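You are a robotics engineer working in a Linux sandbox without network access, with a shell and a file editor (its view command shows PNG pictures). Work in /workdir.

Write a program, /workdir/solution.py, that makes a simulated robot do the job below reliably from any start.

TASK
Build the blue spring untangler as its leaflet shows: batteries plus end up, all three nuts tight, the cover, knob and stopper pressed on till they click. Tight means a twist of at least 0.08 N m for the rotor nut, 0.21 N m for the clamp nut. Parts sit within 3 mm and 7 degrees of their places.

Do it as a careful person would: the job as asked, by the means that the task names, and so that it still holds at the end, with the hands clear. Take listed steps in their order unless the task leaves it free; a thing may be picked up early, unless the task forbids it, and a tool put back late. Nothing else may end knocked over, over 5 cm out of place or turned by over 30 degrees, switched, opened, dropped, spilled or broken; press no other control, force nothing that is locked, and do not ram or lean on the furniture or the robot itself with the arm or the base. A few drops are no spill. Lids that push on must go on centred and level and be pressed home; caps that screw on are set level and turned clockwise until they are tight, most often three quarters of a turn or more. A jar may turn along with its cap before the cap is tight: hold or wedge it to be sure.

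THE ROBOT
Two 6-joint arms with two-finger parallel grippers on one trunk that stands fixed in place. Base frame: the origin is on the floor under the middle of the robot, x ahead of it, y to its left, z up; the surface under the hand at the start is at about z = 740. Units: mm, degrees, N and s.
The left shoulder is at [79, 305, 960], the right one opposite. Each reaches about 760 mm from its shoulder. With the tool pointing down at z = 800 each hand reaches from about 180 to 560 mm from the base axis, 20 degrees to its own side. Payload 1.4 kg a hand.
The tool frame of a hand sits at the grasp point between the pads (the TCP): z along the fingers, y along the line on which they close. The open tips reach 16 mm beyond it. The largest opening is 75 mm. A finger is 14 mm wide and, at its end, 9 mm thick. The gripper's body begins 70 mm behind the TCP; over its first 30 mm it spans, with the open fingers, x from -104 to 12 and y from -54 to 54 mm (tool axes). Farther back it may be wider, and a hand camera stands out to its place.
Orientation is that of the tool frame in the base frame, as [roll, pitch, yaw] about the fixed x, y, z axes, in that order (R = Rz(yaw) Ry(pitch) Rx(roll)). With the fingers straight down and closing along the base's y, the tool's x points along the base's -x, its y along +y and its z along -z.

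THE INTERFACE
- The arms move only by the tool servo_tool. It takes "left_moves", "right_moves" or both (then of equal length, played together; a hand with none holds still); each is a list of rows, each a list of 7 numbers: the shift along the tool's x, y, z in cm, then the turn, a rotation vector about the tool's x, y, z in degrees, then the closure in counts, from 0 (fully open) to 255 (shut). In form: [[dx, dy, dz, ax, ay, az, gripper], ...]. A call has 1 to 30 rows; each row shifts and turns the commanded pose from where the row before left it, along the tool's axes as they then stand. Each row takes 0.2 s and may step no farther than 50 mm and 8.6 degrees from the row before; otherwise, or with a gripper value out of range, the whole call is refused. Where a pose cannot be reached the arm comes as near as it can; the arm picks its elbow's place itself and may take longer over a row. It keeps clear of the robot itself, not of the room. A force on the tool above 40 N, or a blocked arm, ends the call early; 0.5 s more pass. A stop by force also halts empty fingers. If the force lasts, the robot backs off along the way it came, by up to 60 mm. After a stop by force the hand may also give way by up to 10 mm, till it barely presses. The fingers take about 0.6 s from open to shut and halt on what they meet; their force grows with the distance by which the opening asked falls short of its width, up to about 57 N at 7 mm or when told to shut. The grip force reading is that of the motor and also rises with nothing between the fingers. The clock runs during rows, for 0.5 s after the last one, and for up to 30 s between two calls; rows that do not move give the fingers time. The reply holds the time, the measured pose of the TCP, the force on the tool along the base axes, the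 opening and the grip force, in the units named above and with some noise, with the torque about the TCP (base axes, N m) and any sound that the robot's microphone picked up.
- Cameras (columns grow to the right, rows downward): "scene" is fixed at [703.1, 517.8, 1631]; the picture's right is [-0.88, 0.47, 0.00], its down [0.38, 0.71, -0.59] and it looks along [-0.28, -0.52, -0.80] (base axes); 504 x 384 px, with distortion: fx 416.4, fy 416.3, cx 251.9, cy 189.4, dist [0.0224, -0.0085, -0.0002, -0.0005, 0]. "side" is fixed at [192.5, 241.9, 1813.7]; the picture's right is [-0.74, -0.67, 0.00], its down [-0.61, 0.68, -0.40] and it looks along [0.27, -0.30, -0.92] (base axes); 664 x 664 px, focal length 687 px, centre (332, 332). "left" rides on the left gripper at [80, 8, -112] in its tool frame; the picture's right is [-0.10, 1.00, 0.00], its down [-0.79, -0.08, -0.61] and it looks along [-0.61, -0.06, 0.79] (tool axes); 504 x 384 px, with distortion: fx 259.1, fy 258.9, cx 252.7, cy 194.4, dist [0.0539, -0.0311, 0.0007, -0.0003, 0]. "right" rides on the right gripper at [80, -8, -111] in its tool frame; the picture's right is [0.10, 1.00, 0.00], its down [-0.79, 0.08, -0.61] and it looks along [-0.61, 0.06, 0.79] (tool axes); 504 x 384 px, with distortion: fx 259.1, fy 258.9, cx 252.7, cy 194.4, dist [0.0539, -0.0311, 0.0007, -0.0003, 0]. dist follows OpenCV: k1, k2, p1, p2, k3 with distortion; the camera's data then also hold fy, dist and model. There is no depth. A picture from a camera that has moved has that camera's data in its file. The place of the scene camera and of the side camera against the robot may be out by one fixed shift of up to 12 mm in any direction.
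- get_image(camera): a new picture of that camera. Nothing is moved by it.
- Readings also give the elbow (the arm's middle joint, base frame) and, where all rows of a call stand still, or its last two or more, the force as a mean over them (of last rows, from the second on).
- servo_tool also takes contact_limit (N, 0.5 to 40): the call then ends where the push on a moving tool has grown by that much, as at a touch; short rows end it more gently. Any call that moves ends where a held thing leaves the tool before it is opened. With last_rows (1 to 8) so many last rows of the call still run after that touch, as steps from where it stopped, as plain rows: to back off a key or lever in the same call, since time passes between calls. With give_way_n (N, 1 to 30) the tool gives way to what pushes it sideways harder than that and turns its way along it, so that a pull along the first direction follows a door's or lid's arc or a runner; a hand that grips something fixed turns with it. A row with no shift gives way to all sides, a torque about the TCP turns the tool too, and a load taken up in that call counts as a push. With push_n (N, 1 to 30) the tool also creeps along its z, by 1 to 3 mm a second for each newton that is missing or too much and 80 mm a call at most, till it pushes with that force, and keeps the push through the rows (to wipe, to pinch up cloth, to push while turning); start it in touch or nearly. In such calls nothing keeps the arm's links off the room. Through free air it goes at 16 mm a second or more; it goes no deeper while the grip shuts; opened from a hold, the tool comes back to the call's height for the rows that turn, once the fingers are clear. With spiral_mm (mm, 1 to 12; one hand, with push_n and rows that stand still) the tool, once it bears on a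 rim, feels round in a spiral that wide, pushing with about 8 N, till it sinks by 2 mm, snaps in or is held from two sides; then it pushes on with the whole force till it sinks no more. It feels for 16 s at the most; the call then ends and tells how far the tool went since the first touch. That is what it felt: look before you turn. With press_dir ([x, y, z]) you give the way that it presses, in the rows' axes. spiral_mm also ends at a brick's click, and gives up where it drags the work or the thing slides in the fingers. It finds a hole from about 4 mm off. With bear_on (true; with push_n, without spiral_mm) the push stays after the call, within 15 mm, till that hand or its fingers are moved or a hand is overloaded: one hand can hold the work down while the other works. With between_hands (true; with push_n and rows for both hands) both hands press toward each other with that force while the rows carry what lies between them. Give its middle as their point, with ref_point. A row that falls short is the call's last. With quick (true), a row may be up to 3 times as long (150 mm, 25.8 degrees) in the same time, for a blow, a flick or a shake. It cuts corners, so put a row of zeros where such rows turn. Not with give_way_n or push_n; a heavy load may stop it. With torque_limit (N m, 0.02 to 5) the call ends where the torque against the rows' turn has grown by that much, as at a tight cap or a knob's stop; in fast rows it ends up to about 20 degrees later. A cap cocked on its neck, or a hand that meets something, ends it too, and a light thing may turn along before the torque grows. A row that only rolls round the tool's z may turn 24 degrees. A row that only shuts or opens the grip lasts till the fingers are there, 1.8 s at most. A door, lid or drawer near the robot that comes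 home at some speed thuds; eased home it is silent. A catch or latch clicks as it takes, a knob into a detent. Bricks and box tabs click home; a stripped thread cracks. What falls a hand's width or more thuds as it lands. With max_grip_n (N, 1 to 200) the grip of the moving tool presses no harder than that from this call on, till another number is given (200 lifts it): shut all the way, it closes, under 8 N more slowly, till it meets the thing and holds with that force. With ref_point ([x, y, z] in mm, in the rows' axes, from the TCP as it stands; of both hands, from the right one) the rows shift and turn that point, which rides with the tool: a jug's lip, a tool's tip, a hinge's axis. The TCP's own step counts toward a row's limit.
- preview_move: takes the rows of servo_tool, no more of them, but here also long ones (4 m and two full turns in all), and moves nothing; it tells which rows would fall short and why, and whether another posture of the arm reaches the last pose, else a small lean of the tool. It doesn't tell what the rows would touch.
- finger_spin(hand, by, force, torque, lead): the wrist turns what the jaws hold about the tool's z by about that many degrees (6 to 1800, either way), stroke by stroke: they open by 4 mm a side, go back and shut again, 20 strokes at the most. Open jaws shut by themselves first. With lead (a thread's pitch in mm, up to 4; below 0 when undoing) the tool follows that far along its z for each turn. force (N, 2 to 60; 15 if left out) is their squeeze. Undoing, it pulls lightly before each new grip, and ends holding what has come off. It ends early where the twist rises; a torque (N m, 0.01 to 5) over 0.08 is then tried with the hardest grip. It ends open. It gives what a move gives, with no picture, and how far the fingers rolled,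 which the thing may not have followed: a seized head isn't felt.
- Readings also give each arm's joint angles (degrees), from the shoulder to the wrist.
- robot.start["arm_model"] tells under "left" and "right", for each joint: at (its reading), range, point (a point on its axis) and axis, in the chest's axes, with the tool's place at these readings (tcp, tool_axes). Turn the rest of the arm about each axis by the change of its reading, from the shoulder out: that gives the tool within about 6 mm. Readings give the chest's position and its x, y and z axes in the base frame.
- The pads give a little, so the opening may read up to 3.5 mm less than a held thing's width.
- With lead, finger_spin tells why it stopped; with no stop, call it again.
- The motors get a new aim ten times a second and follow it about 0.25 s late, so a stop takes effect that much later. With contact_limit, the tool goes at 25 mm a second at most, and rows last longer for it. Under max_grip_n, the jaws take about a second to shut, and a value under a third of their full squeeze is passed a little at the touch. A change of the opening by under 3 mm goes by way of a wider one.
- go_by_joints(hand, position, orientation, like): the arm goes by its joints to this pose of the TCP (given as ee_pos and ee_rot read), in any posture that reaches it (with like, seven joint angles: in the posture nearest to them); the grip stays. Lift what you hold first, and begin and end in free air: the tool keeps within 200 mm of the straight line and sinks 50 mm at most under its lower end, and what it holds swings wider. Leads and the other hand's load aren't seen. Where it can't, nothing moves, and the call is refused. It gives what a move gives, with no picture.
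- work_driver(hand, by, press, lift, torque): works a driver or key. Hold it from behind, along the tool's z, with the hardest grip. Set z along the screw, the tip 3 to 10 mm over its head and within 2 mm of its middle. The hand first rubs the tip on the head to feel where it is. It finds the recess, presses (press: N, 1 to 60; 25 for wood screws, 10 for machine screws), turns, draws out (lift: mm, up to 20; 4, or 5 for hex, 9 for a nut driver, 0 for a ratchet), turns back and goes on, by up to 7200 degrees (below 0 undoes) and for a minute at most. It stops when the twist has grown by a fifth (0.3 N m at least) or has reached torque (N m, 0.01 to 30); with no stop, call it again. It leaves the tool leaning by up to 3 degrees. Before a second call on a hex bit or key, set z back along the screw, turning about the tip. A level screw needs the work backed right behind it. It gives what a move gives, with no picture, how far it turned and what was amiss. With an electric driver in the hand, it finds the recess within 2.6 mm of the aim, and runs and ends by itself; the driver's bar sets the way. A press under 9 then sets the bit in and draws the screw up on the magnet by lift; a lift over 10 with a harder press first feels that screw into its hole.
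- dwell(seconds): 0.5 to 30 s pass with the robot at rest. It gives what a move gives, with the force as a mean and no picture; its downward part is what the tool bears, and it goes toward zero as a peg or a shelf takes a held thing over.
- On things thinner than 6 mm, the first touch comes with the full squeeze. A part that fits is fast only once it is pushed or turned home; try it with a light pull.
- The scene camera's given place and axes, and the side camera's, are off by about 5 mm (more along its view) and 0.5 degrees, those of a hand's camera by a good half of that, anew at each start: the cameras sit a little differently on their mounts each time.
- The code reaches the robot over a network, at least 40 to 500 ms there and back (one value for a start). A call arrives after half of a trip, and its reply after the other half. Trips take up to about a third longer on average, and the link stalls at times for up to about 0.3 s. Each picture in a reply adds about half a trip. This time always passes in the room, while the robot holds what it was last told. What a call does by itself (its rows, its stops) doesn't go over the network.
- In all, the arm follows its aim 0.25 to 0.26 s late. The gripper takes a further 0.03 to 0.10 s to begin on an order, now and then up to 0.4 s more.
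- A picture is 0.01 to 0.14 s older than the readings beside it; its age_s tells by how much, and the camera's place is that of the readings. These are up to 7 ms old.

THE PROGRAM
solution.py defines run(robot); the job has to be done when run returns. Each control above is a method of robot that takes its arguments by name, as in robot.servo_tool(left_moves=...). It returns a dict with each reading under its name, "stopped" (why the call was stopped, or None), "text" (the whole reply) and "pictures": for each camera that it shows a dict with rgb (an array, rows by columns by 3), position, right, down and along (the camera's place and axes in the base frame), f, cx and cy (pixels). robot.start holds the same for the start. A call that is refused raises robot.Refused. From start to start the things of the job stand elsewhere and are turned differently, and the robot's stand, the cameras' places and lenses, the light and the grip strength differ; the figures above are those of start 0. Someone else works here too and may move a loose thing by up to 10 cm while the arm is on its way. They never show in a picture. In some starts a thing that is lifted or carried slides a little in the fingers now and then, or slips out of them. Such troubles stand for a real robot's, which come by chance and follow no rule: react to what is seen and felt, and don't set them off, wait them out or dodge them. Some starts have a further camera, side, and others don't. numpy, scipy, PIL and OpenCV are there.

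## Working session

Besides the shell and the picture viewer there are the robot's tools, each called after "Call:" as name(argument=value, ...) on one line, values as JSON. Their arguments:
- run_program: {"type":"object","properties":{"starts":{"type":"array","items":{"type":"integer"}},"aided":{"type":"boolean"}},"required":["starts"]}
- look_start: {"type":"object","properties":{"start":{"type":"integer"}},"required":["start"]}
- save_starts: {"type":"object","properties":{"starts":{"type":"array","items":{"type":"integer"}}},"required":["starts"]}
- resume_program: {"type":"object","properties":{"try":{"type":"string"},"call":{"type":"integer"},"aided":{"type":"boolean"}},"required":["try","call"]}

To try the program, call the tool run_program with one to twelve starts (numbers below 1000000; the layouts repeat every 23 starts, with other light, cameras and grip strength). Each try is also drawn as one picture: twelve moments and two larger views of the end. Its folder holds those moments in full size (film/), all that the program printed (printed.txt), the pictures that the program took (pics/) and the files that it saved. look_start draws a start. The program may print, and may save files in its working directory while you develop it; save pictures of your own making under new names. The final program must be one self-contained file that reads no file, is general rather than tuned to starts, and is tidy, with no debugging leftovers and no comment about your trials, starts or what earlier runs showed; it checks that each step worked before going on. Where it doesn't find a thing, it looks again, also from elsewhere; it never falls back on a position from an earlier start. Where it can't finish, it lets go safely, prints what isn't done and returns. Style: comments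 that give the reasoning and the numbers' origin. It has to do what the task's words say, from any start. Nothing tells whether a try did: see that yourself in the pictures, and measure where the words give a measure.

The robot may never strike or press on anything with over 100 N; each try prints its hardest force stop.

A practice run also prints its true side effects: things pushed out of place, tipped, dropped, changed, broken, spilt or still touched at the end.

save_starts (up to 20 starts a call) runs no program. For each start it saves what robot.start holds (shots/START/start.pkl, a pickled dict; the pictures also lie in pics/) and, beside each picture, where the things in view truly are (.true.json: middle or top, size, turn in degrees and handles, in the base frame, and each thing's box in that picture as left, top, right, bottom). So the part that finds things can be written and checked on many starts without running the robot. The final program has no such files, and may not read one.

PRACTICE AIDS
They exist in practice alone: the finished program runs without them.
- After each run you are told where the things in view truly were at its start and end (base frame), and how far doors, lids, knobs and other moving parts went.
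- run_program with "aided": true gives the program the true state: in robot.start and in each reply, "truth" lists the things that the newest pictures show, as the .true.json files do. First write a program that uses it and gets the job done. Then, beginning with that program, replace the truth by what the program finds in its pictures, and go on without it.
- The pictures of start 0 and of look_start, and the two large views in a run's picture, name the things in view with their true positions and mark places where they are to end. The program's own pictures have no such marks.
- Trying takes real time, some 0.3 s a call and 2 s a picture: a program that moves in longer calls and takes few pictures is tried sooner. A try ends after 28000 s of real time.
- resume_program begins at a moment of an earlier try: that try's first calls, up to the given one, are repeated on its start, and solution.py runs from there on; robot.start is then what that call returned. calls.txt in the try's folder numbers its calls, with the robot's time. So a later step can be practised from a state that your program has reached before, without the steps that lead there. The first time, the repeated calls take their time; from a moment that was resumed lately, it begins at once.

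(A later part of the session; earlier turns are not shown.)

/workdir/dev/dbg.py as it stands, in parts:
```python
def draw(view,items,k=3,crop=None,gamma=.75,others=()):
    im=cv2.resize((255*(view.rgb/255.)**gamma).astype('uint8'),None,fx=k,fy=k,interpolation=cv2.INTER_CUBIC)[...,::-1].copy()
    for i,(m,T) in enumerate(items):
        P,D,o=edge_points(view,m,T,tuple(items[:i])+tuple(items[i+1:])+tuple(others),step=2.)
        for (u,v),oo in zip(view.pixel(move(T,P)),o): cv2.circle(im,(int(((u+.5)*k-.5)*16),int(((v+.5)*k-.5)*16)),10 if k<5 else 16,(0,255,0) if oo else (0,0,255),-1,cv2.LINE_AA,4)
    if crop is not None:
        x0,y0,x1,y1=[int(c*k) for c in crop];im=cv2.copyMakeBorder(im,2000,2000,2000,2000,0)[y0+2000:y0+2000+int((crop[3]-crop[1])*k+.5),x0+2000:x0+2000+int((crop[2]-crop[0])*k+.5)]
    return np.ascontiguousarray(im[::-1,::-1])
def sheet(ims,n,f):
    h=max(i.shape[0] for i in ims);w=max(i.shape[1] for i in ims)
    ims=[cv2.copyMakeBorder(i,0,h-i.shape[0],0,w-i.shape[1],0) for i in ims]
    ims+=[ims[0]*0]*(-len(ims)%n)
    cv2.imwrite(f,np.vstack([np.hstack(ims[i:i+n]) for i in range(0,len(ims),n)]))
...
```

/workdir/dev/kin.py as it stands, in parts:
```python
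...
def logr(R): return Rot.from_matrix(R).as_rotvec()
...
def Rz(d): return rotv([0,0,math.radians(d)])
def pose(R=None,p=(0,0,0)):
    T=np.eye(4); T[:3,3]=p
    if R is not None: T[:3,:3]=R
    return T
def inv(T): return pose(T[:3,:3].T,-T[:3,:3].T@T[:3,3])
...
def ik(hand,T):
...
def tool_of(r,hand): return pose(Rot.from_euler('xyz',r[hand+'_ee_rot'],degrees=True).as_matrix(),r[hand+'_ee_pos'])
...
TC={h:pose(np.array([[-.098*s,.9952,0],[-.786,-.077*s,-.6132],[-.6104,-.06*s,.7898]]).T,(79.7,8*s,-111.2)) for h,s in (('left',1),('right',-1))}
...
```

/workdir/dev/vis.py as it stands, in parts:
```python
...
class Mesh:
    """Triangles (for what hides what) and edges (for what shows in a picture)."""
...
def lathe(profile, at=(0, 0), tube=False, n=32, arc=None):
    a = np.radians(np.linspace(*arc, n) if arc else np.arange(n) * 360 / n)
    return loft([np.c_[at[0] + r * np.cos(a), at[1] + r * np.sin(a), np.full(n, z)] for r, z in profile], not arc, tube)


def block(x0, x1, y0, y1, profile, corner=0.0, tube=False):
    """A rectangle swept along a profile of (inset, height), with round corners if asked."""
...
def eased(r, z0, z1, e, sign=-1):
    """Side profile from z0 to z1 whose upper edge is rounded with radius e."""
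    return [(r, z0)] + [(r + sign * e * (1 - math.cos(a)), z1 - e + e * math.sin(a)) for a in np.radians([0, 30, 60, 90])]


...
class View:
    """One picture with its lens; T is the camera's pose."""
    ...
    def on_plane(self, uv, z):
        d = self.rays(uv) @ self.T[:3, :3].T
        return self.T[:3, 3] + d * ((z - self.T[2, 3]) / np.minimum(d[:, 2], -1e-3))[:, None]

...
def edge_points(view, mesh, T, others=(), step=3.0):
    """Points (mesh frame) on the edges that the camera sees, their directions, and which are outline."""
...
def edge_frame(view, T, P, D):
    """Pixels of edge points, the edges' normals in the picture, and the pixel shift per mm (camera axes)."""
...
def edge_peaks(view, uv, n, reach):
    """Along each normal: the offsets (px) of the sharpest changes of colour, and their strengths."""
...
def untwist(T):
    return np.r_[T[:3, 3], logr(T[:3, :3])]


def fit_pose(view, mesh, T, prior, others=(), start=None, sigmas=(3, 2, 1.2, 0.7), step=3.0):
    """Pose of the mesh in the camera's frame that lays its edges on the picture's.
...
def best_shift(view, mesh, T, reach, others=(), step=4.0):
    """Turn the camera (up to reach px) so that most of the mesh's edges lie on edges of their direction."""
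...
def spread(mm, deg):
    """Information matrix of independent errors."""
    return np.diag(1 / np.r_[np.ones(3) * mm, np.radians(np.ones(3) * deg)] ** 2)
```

```bash
cd /workdir; cat > fitbase.py <<'E'
for f in ('kin','vis','dbg'): exec(open(f'dev/{f}.py').read())
P0=dict(px0=-118,px1=44,py0=-65,py1=130,pz=8,pe=1.,hx0=-60,hx1=36,hy0=-57.5,hy1=57.5,hz=52,he=3.,kx0=-105,kx1=-59,ky0=71,ky1=117,kz=23,ke=2.,kx=-82,ky=94,kr=2.5,kt=33,
 bx=4.3,by=102,ba=33,bb=16.5,bz=40,bw=2.5,oa=36.5,ob=20,oz=31,cx=-91.4,ca=23.6,cb=26.2,cz=11,cw=2,sx=-49.4,sa=7.7,sb=11.4,sz=58.7,sw=2.5,post=45.7,postr=4,postz=140.6,thr=120,shz=82,shr=3,sqa=5,sqb=5,sqz=69,ri=27.7,ro=31,rz=58,ra=140,ch=1.)
def base_mesh(p):
    globals().update(p)
    frame=lambda x,a,b,z0,z1,w,y=0:block(x-a,x+a,y-b,y+b,[(0,z0),(0,z1),(w-ch,z1),(w,z1-ch),(w,z0)],tube=True)
    pcs=[block(px0,px1,py0,py1,eased(0,0,pz,pe,1),pe),block(hx0,hx1,hy0,hy1,eased(0,pz,hz,he,1),he),block(kx0,kx1,ky0,ky1,eased(0,pz,kz,ke,1),ke),
      lathe([(kr,kz),(kr,kt-.7),(kr-.7,kt)],(kx,ky),n=12),block(bx-oa,bx+oa,by-ob,by+ob,[(0,pz),(0,oz),(ob-bb,oz),(ob-bb,pz)],tube=True),
      frame(bx,ba,bb,pz,bz,bw,by),block(bx-1.5,bx+1.5,by-bb+bw,by+bb-bw,[(0,pz),(0,bz-.5)]),frame(cx,ca,cb,pz,cz,cw),frame(sx,sa,sb,hz,sz,sw),
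      *[lathe([(postr,hz),(postr,postz-1),(postr-1,postz)],(0,s*post),n=16) for s in (1,-1)],lathe([(shr,sqz),(shr,shz-.8),(shr-.8,shz)],n=12),block(-sqa,sqa,-sqb,sqb,[(0,hz),(0,sqz-1),(1,sqz)]),
      lathe([(ro,hz),(ro,rz),(ri+ch,rz),(ri,rz-ch),(ri,hz)],tube=True,arc=(-ra,ra),n=28)]
    return Mesh(*pcs)
def hand_mask(v,h,w=75):
    poly=np.array([(186,153),(196,160),(190,215),(182,274),(252,274),(252,288),(308,290),(310,165),(322,160),(345,200),(436,283),(385,350),(385,384),(95,384),(95,350),(52,290),(62,268),(140,205)],float)
    if h=='left': poly[:,0]=509-poly[:,0]
    cv2.fillPoly(v.hidden,[poly.astype(np.int32)],1);v.hidden=cv2.dilate(v.hidden,np.ones((9,9)))
def blue_centre(v):
    hsv=cv2.cvtColor(v.rgb,cv2.COLOR_RGB2HSV)
    m=((hsv[...,0]>95)&(hsv[...,0]<112)&(hsv[...,1]>70)).astype(np.uint8)
    m=cv2.morphologyEx(m,cv2.MORPH_OPEN,np.ones((5,5)))
    n,l,st,c=cv2.connectedComponentsWithStats(m);return v.on_plane(c[1+np.argmax(st[1:,4])],770)[0]
def find_base(st,M):
    v=View(st['pictures']['scene']);c=blue_centre(v);best=None
    for yaw in (-16,-8,0,8,16):
        B=pose(Rz(yaw),np.r_[c[:2],740]-Rz(yaw)@[-33,28,0]);T,sc=best_shift(v,M,inv(v.T)@B,10,step=2.)
        T,H,sh=fit_pose(v,M,inv(v.T)@B,spread((30,30,5),(.5,.5,8)),start=T,sigmas=(2,1.2,1,.7),step=2.)
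        if best is None or sh>best[0]: best=(sh,v.T@T)
    B=best[1];return pose(Rz(math.degrees(math.atan2(B[1,0],B[0,0]))),(*B[:2,3],740)),best[0]
if __name__=='__main__':
    M=base_mesh(P0);data=[];ims=[]
    runs=[(0,pickle.load(open('shots/0/start.pkl','rb')),[('right','base',a,b['pictures']['right']) for a,b in pickle.load(open('runs/005_start0/log.pkl','rb'))[:9]])]
    runs+=[(s,*pickle.load(open(f'runs/006_start{s}/log.pkl','rb'))[:2]) for s in (18,5,14,10)]
    for s,st,LOG in runs:
        B,sh=find_base(st,M);print(s,B[:3,3],np.degrees(logr(B[:3,:3])),sh)
        for i,(h,tag,r,p) in enumerate(LOG):
            if tag!='base': continue
            v=View(p);hand_mask(v,h);T0=inv(v.T)@B;best=None
            for roll in (-4,0,4):
                T,sc=best_shift(v,M,pose(Rz(roll))@T0,75)
                T,H,sh=fit_pose(v,M,T,spread(30,8),sigmas=(4,3,2,1.5,1,.7))
                if best is None or sh>best[0]: best=(sh,T)
            sh,T=best;C=B@inv(T);tr,rd=C@inv(TC[h]),v.T@inv(TC[h]);q=ik(h,rd);qt=ik(h,tr)
            print(s,i,h[0],round(sh,2),(tr-rd)[:3,3].round(1),np.degrees(logr(tr[:3,:3]@rd[:3,:3].T)).round(1),None if q is None else q.round(),None if q is None or qt is None else (qt-q).round(1),'mv',np.linalg.norm((rd-tool_of(r,h))[:3,3]).round(1))
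            data.append((s,i,h,r,p,B,T,sh));ims.append(draw(v,[(M,T)],2,(60,0,460,280)))
    pickle.dump(data,open('basefits.pkl','wb'));sheet(ims[0:9:2]+ims[10::14],3,'v/a.png')
E
time python3 fitbase.py
```

```text
0 [ 527.84 -132.25  740.  ] [0.   0.   0.07] 0.8078175895765473
0 0 r 0.81 [-10.7   1.8  -0.8] [-0.8  4.5  1.5] [20. 36. 73. 64.  0. -6.] [ 0.5  2.6 -3.6  5.5  0.8  0.9] mv 0.8
0 1 r 0.82 [-8.8  3.4 -1.2] [-0.6  4.5  1.7] [18. 38. 69. 66.  3. 26.] [ 0.6  3.1 -4.6  6.   0.9  1.1] mv 0.6
0 2 r 0.8 [-12.2   2.8  -0.4] [-1.6  4.4  1.3] [ 23.  38.  69.  67.  -3. -38.] [ 0.9  2.8 -4.1  6.   0.3  0.4] mv 1.8
0 3 r 0.76 [-12.2   3.5  -9.3] [-1.8  4.2  1.6] [ 21.  17. 113.  23.  -1.  -6.] [ 1.2  2.2 -1.8  4.2  0.1  0.5] mv 1.2
0 4 r 0.76 [-8.5  6.  -3.7] [0.  4.5 1.6] [10. 32. 86. 50. 19. 53.] [ 0.7  3.  -4.1  5.9  1.   0.8] mv 0.6
0 5 r 0.77 [-11.1   0.4  -6.4] [-3.2  4.8  1.4] [ 34.  29.  96.  42. -22. -61.] [ 0.9  3.3 -4.2  6.4  0.1  0.5] mv 1.0
0 6 r 0.79 [-34.5 -11.2 -30.5] [-5.3  9.4  1.4] [28. 62. 33. 76. -0. -3.] [ 0.9  3.8  0.8  6.2 -0.2  0.6] mv 4.2
0 7 r 0.81 [11.8  8.8 17.9] [ 0.1 -0.1  1.5] [31. 42. 77. 57. -1. -6.] [ 0.3  2.5 -8.5  5.9  0.1  1.2] mv 7.7
0 8 r 0.73 [-13.    1.5  -2.5] [-0.   4.2  1.4] [16. 50. 54. 70. -1. -6.] [ 0.3  1.9 -2.4  4.6  1.2  1. ] mv 3.9
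18 [ 531.35 -160.85  740.  ] [ 0.    0.   -0.38] 0.8841940532081377
18 0 l 0.68 [ -0.  -14.1  -5.4] [-0.8 -1.4 -0.8] [-45.  30.  88.  33.  -0.   5.] [-1.4  1.3 -0.1 -2.7  0.7  0.3] mv 1.5
18 1 l 0.72 [  1.  -12.8  -2.3] [-0.5 -0.8 -0.6] [-45.  14. 124.  -2.  -0.   5.] [-1.3  1.8 -1.2 -1.5  0.6  0.3] mv 1.8
18 2 l 0.63 [ -2.8 -13.4  -4. ] [-1.  -2.3 -0.2] [-52.  43.  61.  55.  13. -10.] [-1.6  0.   1.5 -3.5  1.6  0.9] mv 1.5
18 3 l 0.69 [ -5.8 -10.8 -11.4] [-1.  -3.3 -0. ] [-53.  32.  63.  68.   9.  32.] [-2.3 -2.   6.3 -6.7  2.7  1.5] mv 2.5
18 15 r 0.74 [ -6.1 -12.1  -6.1] [ 2.4 -0.8  0.8] [22. 25. 84. 61.  1. -5.] [-2.2 -3.5  6.5 -4.4  2.5  2.6] mv 0.9
18 16 r 0.72 [ -3.8 -11.5  -3.5] [ 1.9 -0.2  0.8] [15. 25. 87. 57.  9. 35.] [-2.3 -1.8  3.5 -1.9  2.4  2.7] mv 1.1
18 17 r 0.71 [ -6.9 -10.9  -7.3] [ 1.  -1.2  0. ] [ 28.  25.  89.  56.  -9. -45.] [-1.1 -3.5  6.8 -5.   0.5  1. ] mv 1.0
18 18 r 0.71 [ -4.9 -10.7  -3.9] [ 1.1 -1.   1.4] [ 22.   2. 125.  25.  -0.  -6.] [-2.2 -2.3  3.8 -2.7  2.3  2.9] mv 1.3
18 19 r 0.79 [ -5.4 -10.1   0.9] [ 0.7 -0.2  1.6] [ 21. -19. 155.  -0.   0.  -5.] [-3.4 -2.9  1.7  0.9  3.8  3.2] mv 1.3
18 20 r 0.7 [ -2.8 -10.2  -1.3] [ 1.5 -0.6  0.6] [ 5. 37. 72. 70. 24. 81.] [-1.9 -1.1  2.3 -0.7  1.5  2.7] mv 1.5
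18 21 r 0.72 [ -3.1 -14.3  -7.7] [ 0.7  1.1 -0.1] [ 40.  36.  75.  69. -24. -93.] [-1.7 -2.3  5.3 -3.3  1.2  1.8] mv 1.3
18 22 r 0.71 [ -3.5 -13.9  -4.1] [ 2.3 -1.1  1.2] [ 12.  12. 109.  40.  14. -19.] [-3.3 -1.6  3.5 -2.5  3.4  3.7] mv 3.1
18 23 r 0.67 [ -5.2 -13.1  -8.1] [2.  0.1 0.8] [ 32.  12. 109.  40. -13.   8.] [-2.4 -2.8  5.2 -3.8  2.7  2.5] mv 1.1
18 24 r 0.75 [-1.  -7.8  1.7] [1.  0.4 0.9] [ 10.   0. 104.  60.  10.  25.] [-2.1 -0.1 -0.3  1.1  1.8  2.7] mv 1.1
18 25 r 0.72 [ -8.2 -12.8  -7. ] [ 2.1 -1.3  0.1] [ 24.  29.  70.  77.  -1. -27.] [-1.8 -5.3  9.3 -6.   1.6  1.8] mv 1.4
18 26 r 0.72 [ -5.9 -12.7  -6.6] [ 2.4 -0.8  0.3] [22. 43. 53. 83. -0. -6.] [-1.9 -5.4 10.3 -6.6  1.9  2.2] mv 0.9
5 [580.84  64.72 740.  ] [ 0.    0.   -0.18] 0.7781629116117851
5 0 l 0.69 [-9.3 11.  -3.2] [-1.5 -3.2 -1.8] [-24.  47.  49.  74.  -0.   4.] [  0.7  -8.9  16.  -10.6  -0.6  -2.5] mv 1.6
5 1 l 0.74 [-5.9 10.7 -2.5] [-0.3 -1.  -1.5] [-30.  45.  58.  68.   8.  45.] [ 0.7 -4.4  8.1 -5.1 -0.1 -2.2] mv 0.7
5 2 l 0.75 [-3.4 10.2 -0.3] [-1.1 -1.9 -1.3] [-19.  46.  56.  68.  -8. -34.] [ 1.2 -4.5  7.9 -5.1 -1.  -2.4] mv 1.7
5 3 l 0.74 [-3.6 11.8  2. ] [-0.6 -1.1 -1.4] [-24.  18. 106.  28.  -1.   5.] [ 1.7 -2.6  3.3 -1.9 -1.5 -2.7] mv 1.3
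5 4 l 0.77 [-5.1 11.9  5.8] [ 0.  -1.  -1.3] [-24.   1. 140.  -4.  -1.   5.] [ 2.1 -3.3  2.2  0.3 -2.  -2.7] mv 1.8
5 5 l 0.68 [-5.4  7.8  1.4] [-0.6 -1.3 -0.9] [-32.  27.  87.  45.  12. -10.] [ 0.5 -3.4  5.  -3.3 -0.4 -1.4] mv 1.5
5 6 l 0.71 [-2.2 13.9  0.4] [-0.6 -1.2 -1.4] [-16.  28.  87.  46. -13.  20.] [ 2.  -2.   3.  -1.6 -1.4 -3.1] mv 1.6
5 7 l 0.77 [-9.3  8.6 -2.9] [-0.4 -2.1 -1.6] [-34.  16.  86.  61.   8.  33.] [-0.  -4.8  7.  -4.5  0.3 -1.8] mv 0.8
5 26 r 0.78 [  7.5  -7.4 -21. ] [-2.8  6.7 -0.2] [ 37.  16. 121.  -1.   0.  -6.] [-2.3  5.9 -6.7  7.8  2.6  0.5] mv 0.9
5 27 r 0.79 [  5.9 -10.5 -19.1] [-3.5  5.5 -1. ] [ 44.  48.  54.  58. -12.  11.] [ -1.7   9.2 -13.4  10.5   1.3   0.3] mv 0.6
5 28 r 0.75 [  2.9  -2.9 -12. ] [-2.7  7.4 -0.9] [29. 38. 54. 71.  8. 21.] [ -0.9  13.1 -20.7  15.3   1.1  -0.3] mv 0.7
14 [524.22 260.51 740.  ] [ 0.    0.   -0.05] 0.8883792048929664
14 0 l 0.76 [-12.1   8.1  -4.7] [ 0.5 -1.4  2.6] [ 2. 17. 96. 59. -1.  4.] [ 1.3 -3.6  5.7 -3.5  0.6  1.2] mv 0.9
14 1 l 0.74 [-12.    6.2  -4.4] [ 2.  -1.8  3. ] [ -5.  17. 100.  54.   9.  46.] [-0.2 -3.7  5.8 -3.2  2.7  2.8] mv 0.8
14 2 l 0.78 [-9.2  7.5 -3.9] [-0.1  0.2  2.7] [ 10.  17.  99.  54.  -9. -36.] [ 1.5 -1.3  2.7 -1.3  0.2  1.2] mv 1.7
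14 3 l 0.75 [-12.2   8.8  -4.4] [-0.5 -1.7  3.1] [  3.  -7. 133.  25.  -1.   4.] [ 2.1 -3.7  4.7 -2.7  0.   1.2] mv 1.5
14 4 l 0.74 [-11.3   7.4  -0.8] [-1.  -0.6  3. ] [  3. -31. 161.   6.  -1.   4.] [ 2.5 -4.5  2.2  1.7 -0.5  1.1] mv 2.0
14 5 l 0.69 [-9.   6.9 -1.6] [ 1.8 -1.9  2.7] [-17.  27.  88.  65.  23.  94.] [-0.5 -2.6  4.5 -1.7  2.3  3.4] mv 0.7
14 6 l 0.77 [-10.7   8.4  -5.4] [-0.3  1.1  2.2] [ 21.  29.  85.  66. -23. -83.] [ 1.7 -0.5  2.  -0.6  0.1  0.5] mv 1.9
14 7 l 0.73 [-10.9   8.9  -2.5] [-0.3 -1.9  2.6] [ -8.   5. 117.  40.  14.  -8.] [ 1.4 -3.5  4.6 -2.7  0.4  1.2] mv 1.6
14 8 l 0.7 [-12.5   7.4  -5.2] [ 0.6 -0.3  2.8] [ 13.   5. 117.  40. -14.  17.] [ 1.6 -2.8  4.2 -2.1  0.9  1.1] mv 1.6
14 9 l 0.73 [-11.    6.4  -4.9] [ 1.2 -2.   3.3] [-11.  -9. 112.  61.  10.  37.] [-0.3 -4.1  4.6 -1.7  2.5  3.1] mv 1.9
14 10 l 0.75 [-13.2   9.4  -5.6] [ 0.5 -1.8  2.8] [  5.  21.  82.  73.  -1. -17.] [ 1.8 -4.5  7.1 -4.5  0.4  1. ] mv 1.9
14 11 l 0.76 [-11.6   8.4  -4.5] [ 1.2 -1.7  2.5] [ 3. 33. 71. 76. -0.  5.] [ 1.1 -4.6  7.8 -5.   1.1  1.4] mv 2.0
14 12 l 0.78 [-8.4  7.2 -4.2] [ 2.2 -0.9  2.6] [ -9.  40.  61.  83.  13. 117.] None mv 0.7
14 13 l 0.76 [-8.4  6.4 -3.5] [0.7 0.6 2.2] [  13.   43.   57.   84.  -12. -105.] [ 0.8 -1.6  3.5 -1.8  0.7  1.6] mv 2.9
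14 32 r 0.75 [-13.5  -4.8  -6.6] [-2.3  1.  -1. ] [55. 40. 82. 12.  0. -5.] [ 1.3 -0.6  1.1  1.9 -1.9 -1.3] mv 1.1
10 [ 525.43 -104.41  740.  ] [ 0.    0.   -0.19] 0.7622950819672131
10 0 l 0.67 [-1.4 -3.4 -6. ] [-0.5  1.1 -0.9] [-42.   8. 131.  -4.  -1.   5.] [ 0.1  1.3 -0.2 -0.6 -1.5  0. ] mv 1.7
10 1 l 0.63 [-4.8 -7.1 -9.8] [-0.4 -0.2  0.6] [-49.  37.  72.  51.  12. -10.] [-1.   0.6  1.3 -2.   0.4  1.6] mv 2.3
10 2 l 0.66 [ -7.3  -1.4 -19.9] [-0.8 -1.9  0.1] [-51.  26.  72.  65.   9.  32.] [-1.4 -2.9  9.  -7.7  1.4  1.1] mv 1.6
10 16 r 0.69 [-12.2  -7.3  -9.7] [ 1.5 -0.7 -0.8] [26. 29. 78. 63.  1. -5.] [-0.7 -4.4  8.8 -5.7  1.  -0.3] mv 2.4
10 17 r 0.63 [-11.8  -7.   -7.4] [ 0.6  0.2 -0.9] [20. 29. 81. 59.  9. 35.] [-0.7 -2.8  6.  -3.2  0.6 -0.4] mv 1.5
10 18 r 0.64 [-9.5 -7.7 -9.8] [ 0.3 -0.1 -1.2] [ 32.  29.  83.  58.  -9. -45.] [-0.3 -2.6  6.1 -3.7  0.  -0.9] mv 1.5
10 19 r 0.67 [-9.9 -4.8 -6.4] [ 0.   0.2 -0.6] [ 26.   5. 122.  24.  -0.  -5.] [ 0.  -1.6  3.3 -1.6 -0.2 -0.6] mv 1.5
10 20 r 0.73 [-8.3 -6.7 -3. ] [ 0.9  0.6 -0. ] [ 26. -13. 152.  -2.   0.  -5.] [-1.5 -2.2  2.2  0.1  1.8  0.4] mv 3.2
10 21 r 0.65 [-10.3  -5.2  -4.3] [ 0.   0.6 -0.8] [ 9. 41. 65. 73. 24. 81.] [-0.5 -2.4  5.  -2.2  0.1 -0.3] mv 1.8
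10 22 r 0.62 [ -6.4 -10.9  -9.3] [-0.1  0.6 -1. ] [ 43.  41.  67.  72. -23. -92.] [-0.6 -2.2  5.7 -2.9  0.3 -0.4] mv 1.4
10 23 r 0.63 [-8.8 -8.2 -8.3] [ 1.3  0.  -0.9] [ 17.  16. 104.  41.  14. -19.] [-1.5 -2.   4.9 -3.2  1.4  0.1] mv 2.0
10 24 r 0.63 [-9.7 -7.6 -9.7] [ 0.5  0.5 -0.9] [ 35.  16. 104.  41. -13.   8.] [-0.4 -1.6  4.3 -2.3  0.5 -0.7] mv 1.4
10 25 r 0.68 [-9.5 -2.6 -3.3] [-0.1  0.7 -1. ] [ 14.   4. 100.  60.  10.  25.] [-0.1 -1.6  2.4 -0.3 -0.2 -0.9] mv 1.6
10 26 r 0.71 [-13.6  -7.6 -10.9] [ 0.9 -1.  -1.3] [ 28.  33.  62.  80.  -1. -27.] [-0.2 -6.  11.6 -6.9  0.2 -1.1] mv 1.4
real	0m31.728s
user	0m58.443s
sys	0m2.743s
```

View /workdir/v/a.png

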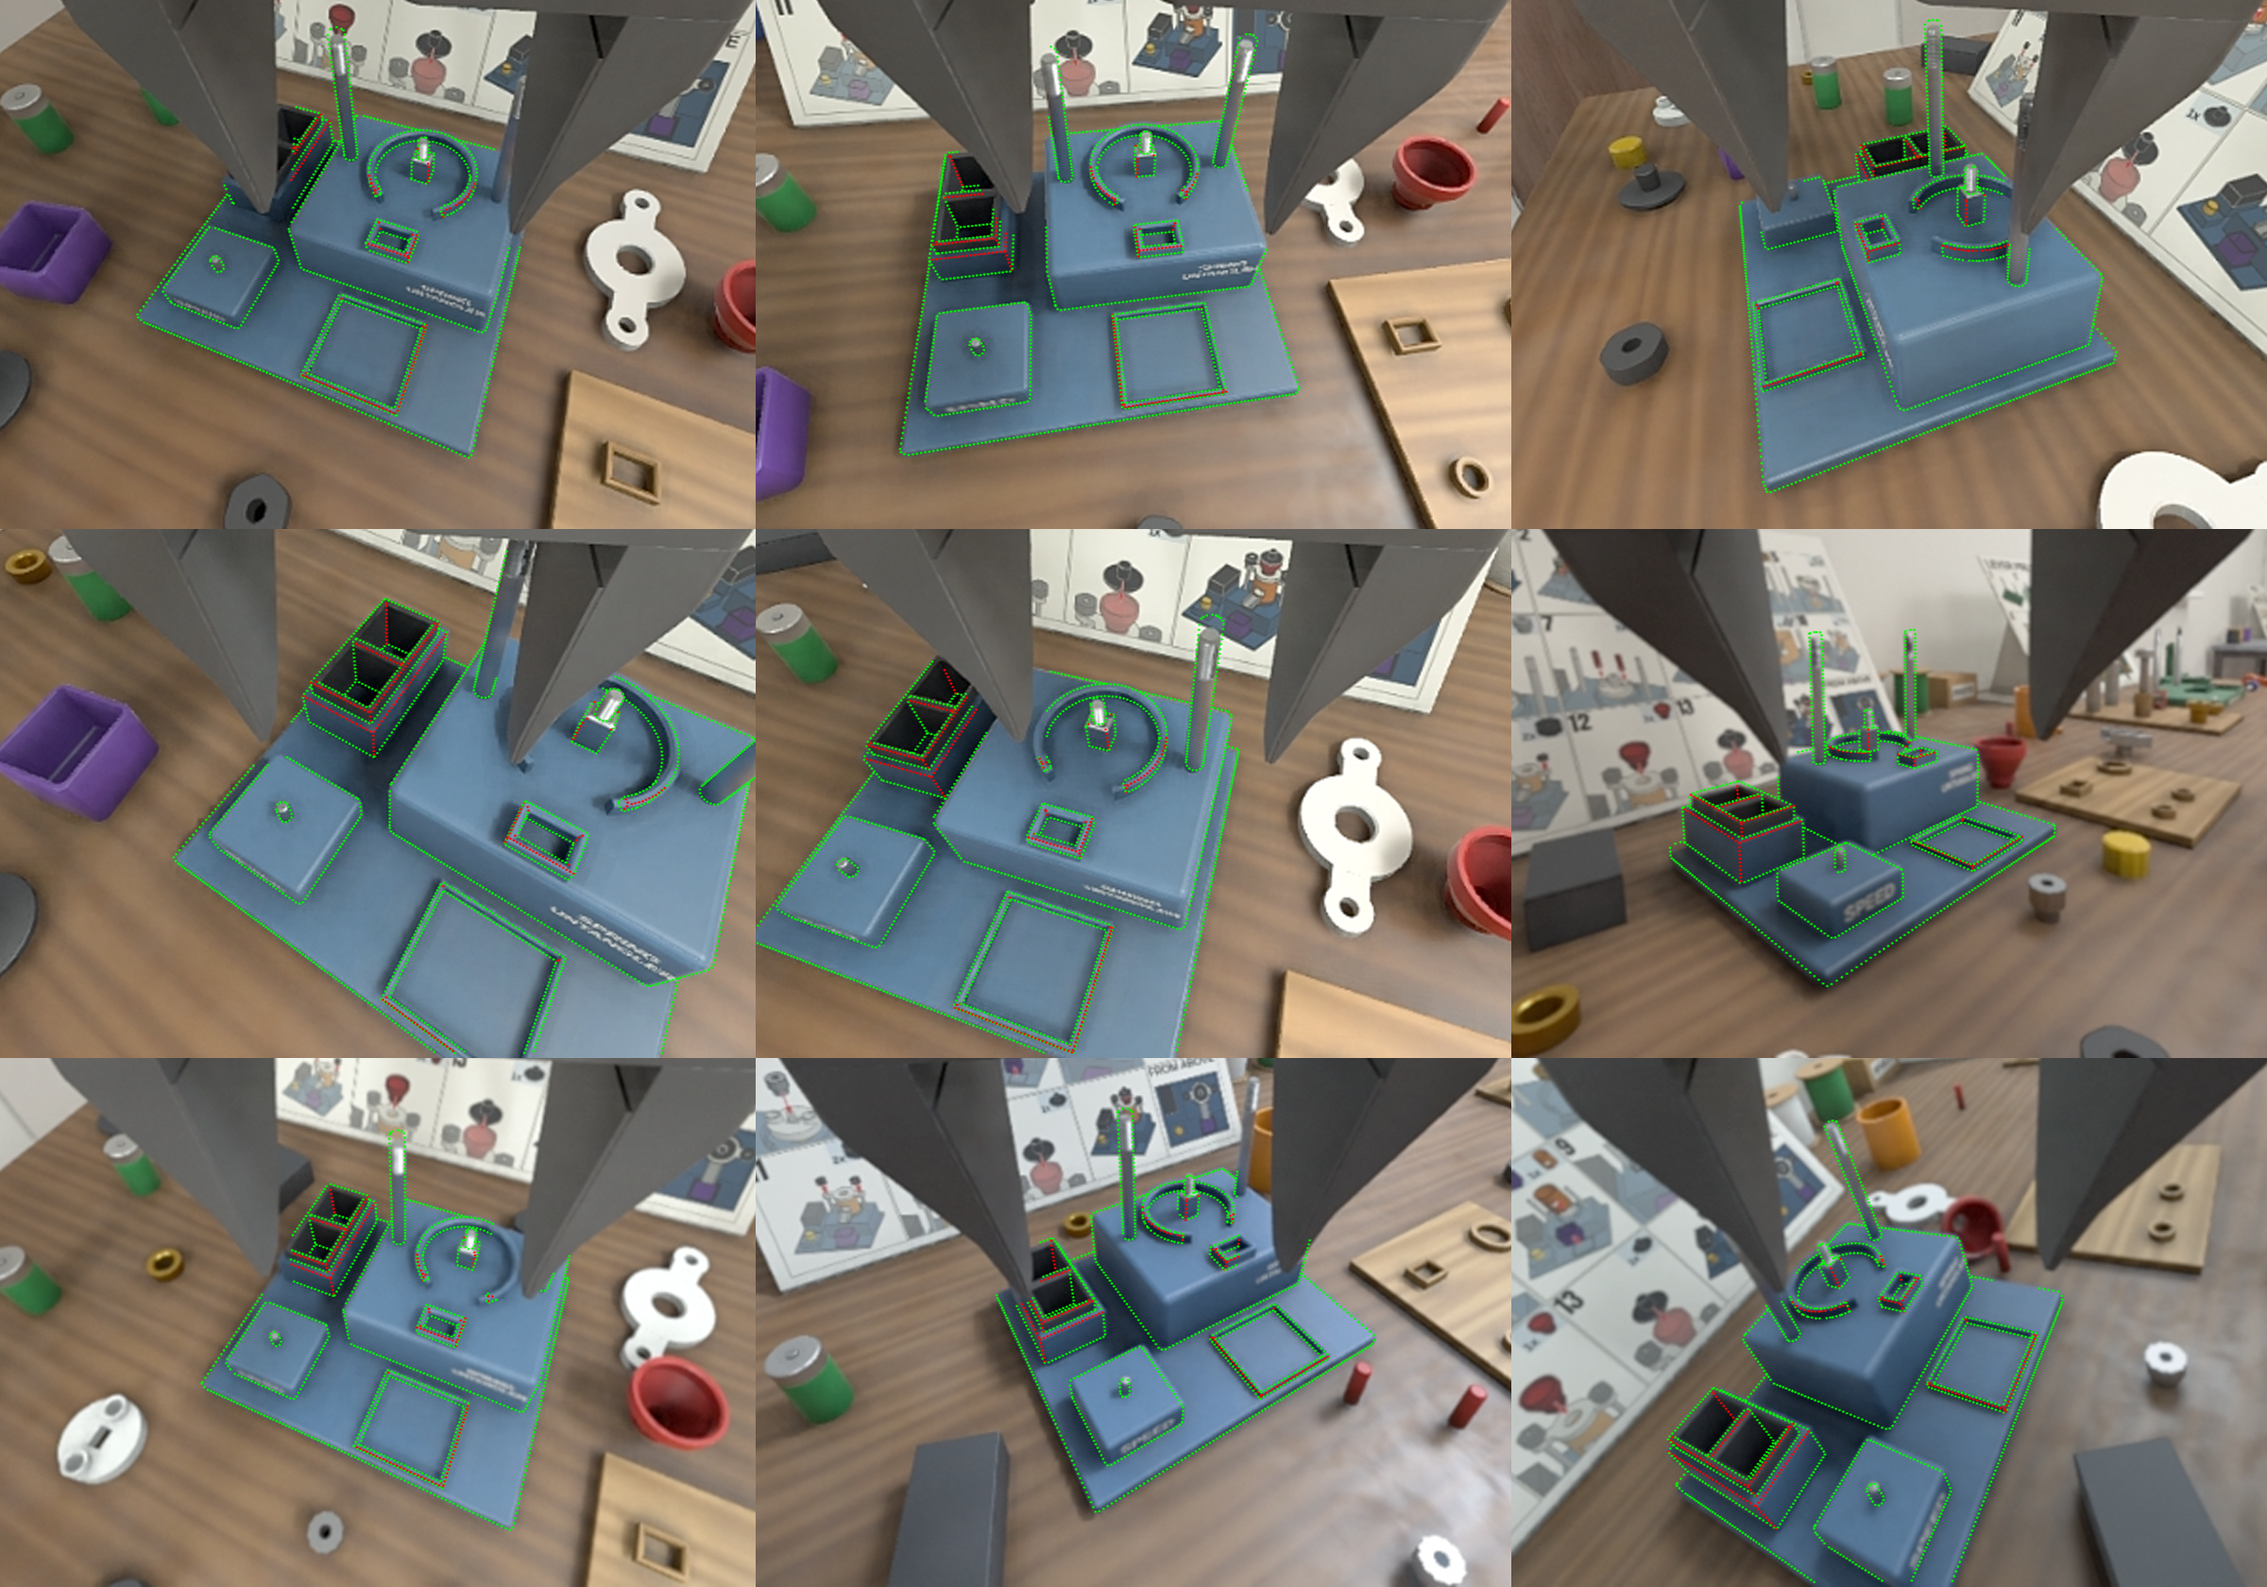

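```bash
cd /workdir; cat > dev/shape.py <<'E'
def shape_fit(make,p,items,free,sig=(1.5,1.2,1,.8,.7,.7),prior=2.,verbose=True,step=2.):
    """items: dicts view,T,T0,prior,others.  Joint GN over shape params with poses eliminated."""
    p=dict(p);p0=dict(p)
    for s in sig:
        M=make(p);dV=np.stack([(make({**p,k:p[k]+.02}).V-M.V)/.02 for k in free],2);M=make(p)
        A=np.eye(len(free))/prior**2;b=-np.array([p[k]-p0[k] for k in free])/prior**2;shs=[];rs=[]
        for it in items:
            v=it['view'];X,_,sh=fit_pose(v,M,it['T0'],it['prior'],it.get('others',()),start=it['T'],sigmas=(s,),step=step);it['T']=X;it['share']=sh;shs.append(sh)
            P,D,o=edge_points(v,M,X,it.get('others',()),step)
            if len(P)<8: continue
            ei,k,t=M.last;real=k<len(ei);P,D,o,k,t=P[real],D[real],o[real],k[real],t[real]
            e=M.E[ei[k]];dP=dV[e[:,0]]*(1-t[:,:,None])+dV[e[:,1]]*t[:,:,None]
            uv,n,G=edge_frame(v,X,P,D);where,power=edge_peaks(v,uv,n,math.ceil(2.5*s))
            w=power**2/(power**2+25)*np.sqrt(power/10)*np.exp(-.5*(where/s)**2);m=w.sum(1);r=(w*where).sum(1)/(m+1e-9);W=m/(m+.3)*np.where(o,1,.6)
            G=G@X[:3,:3];J=np.c_[G,np.cross(P,G)];Js=np.einsum('ni,nik->nk',G,dP);rs.append((W*r*r).sum()/W.sum())
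            Hp=np.linalg.inv(J.T@(J*W[:,None])+it['prior']);C=Js.T@(J*W[:,None])
            A+=Js.T@(Js*W[:,None])-C@Hp@C.T;b+=Js.T@(W*r)-C@Hp@(J.T@(W*r)-it['prior']@untwist(inv(it['T0'])@X))
        d=np.linalg.solve(A,b)*1.3
        for k,x in zip(free,d): p[k]+=float(np.clip(x,-1,1))
        if verbose: print(s,round(np.mean(shs),3),round(np.sqrt(np.mean(rs)),3),round(np.abs(d).max(),2))
    return p
E
cat > fitbase2.py <<'E'
exec(open('fitbase.py').read().split("if __name__")[0]);exec(open('dev/shape.py').read())
data=pickle.load(open('basefits.pkl','rb'));items=[]
for s,i,h,r,p,B,T,sh in data:
    v=View(p);hand_mask(v,h);items.append(dict(view=v,T=T,T0=T,prior=spread(100,30)))
P0.update(postz=137,ra=146,shz=81)
free=[k for k in P0 if k not in('thr','px0','ch')]
p=shape_fit(base_mesh,P0,items,free,sig=(2,2,1.5,1.5,1.2,1,1,.8,.8,.7,.7,.7))
print({k:round(x,2) for k,x in p.items()})
M=base_mesh(p);pickle.dump((p,[d[:6]+(it['T'],it['share']) for d,it in zip(data,items)]),open('basefits2.pkl','wb'))
sheet([draw(items[i]['view'],[(M,items[i]['T'])],5,c) for i,c in ((6,(60,10,380,240)),(5,(150,50,420,280)))],1,'v/a.png')
# lens check: f, cx, cy, k1 per start and hand
for key in sorted({(d[0],d[2]) for d in data}):
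    A=np.eye(4)*1e-3;b=np.zeros(4);n_=0
    for d,it in zip(data,items):
        if (d[0],d[2])!=key: continue
        v,X=it['view'],it['T'];P,D,o=edge_points(v,M,X,(),2.);uv,n,G=edge_frame(v,X,P,D);where,power=edge_peaks(v,uv,n,3);n_+=1
        w=power**2/(power**2+25)*np.sqrt(power/10)*np.exp(-.5*(where/1.)**2);m=w.sum(1);r=(w*where).sum(1)/(m+1e-9);W=m/(m+.3)
        J=np.c_[G@X[:3,:3],np.cross(P,G@X[:3,:3])];xy=(uv-v.c)/v.f;Js=np.c_[(n*xy).sum(1),n,(n*xy).sum(1)*(xy**2).sum(1)*2.59]
        Hp=np.linalg.inv(J.T@(J*W[:,None]));C=Js.T@(J*W[:,None]);A+=Js.T@(Js*W[:,None])-C@Hp@C.T;b+=Js.T@(W*r)-C@Hp@J.T@(W*r)
    print(key,n_,np.linalg.solve(A,b),np.sqrt(np.diag(np.linalg.inv(A)))*.5)
E
export OMP_NUM_THREADS=1; time python3 fitbase2.py
```

```text
2 0.693 0.761 2.38
2 0.719 0.651 1.91
1.5 0.724 0.548 1.01
1.5 0.729 0.532 0.58
1.2 0.74 0.513 0.64
1 0.762 0.496 0.59
1 0.775 0.49 0.55
0.8 0.785 0.478 0.58
0.8 0.797 0.467 0.68
0.7 0.803 0.444 0.34
0.7 0.805 0.439 0.27
0.7 0.807 0.437 0.2
{'px0': -118, 'px1': 46.12, 'py0': -66.49, 'py1': 132.29, 'pz': 6.58, 'pe': 4.47, 'hx0': -59.34, 'hx1': 37.75, 'hy0': -58.0, 'hy1': 57.66, 'hz': 51.26, 'he': 3.59, 'kx0': -103.7, 'kx1': -58.12, 'ky0': 69.97, 'ky1': 117.92, 'kz': 24.14, 'ke': 3.39, 'kx': -81.32, 'ky': 93.97, 'kr': 2.65, 'kt': 33.19, 'bx': 4.81, 'by': 101.94, 'ba': 32.08, 'bb': 16.0, 'bz': 40.59, 'bw': 2.15, 'oa': 37.28, 'ob': 20.62, 'oz': 31.34, 'cx': -90.93, 'ca': 24.21, 'cb': 25.36, 'cz': 7.59, 'cw': 0.47, 'sx': -50.36, 'sa': 6.74, 'sb': 11.19, 'sz': 57.98, 'sw': 0.84, 'post': 45.05, 'postr': 3.82, 'postz': 137.58, 'thr': 120, 'shz': 82.41, 'shr': 2.95, 'sqa': 3.62, 'sqb': 5.39, 'sqz': 70.45, 'ri': 27.86, 'ro': 29.2, 'rz': 56.36, 'ra': 149.09, 'ch': 1.0}
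(0, 'right') 9 [-0.97 -0.41 -1.97  0.47] [0.25 0.1  0.15 0.07]
(5, 'left') 8 [-2.06 -0.41 -0.72 -0.29] [0.36 0.13 0.38 0.19]
(5, 'right') 3 [-3.11 -1.66 -2.63  0.3 ] [0.79 0.39 0.76 0.68]
(10, 'left') 3 [-1.15 -0.51  0.35 -0.02] [0.53 0.27 0.78 0.35]
(10, 'right') 11 [-0.04 -0.81 -0.44  0.26] [0.37 0.15 0.33 0.19]
(14, 'left') 14 [-0.27  0.06 -2.22  0.24] [0.27 0.12 0.22 0.11]
(14, 'right') 1 [ 0.03  2.44  6.64 -1.36] [0.93 0.7  1.69 0.9 ]
(18, 'left') 4 [-1.42 -0.94  1.68 -1.06] [0.48 0.22 0.71 0.33]
(18, 'right') 12 [-1.43 -0.8  -1.29 -0.55] [0.32 0.12 0.28 0.17]
real	0m36.783s
user	0m36.093s
sys	0m0.652s
```

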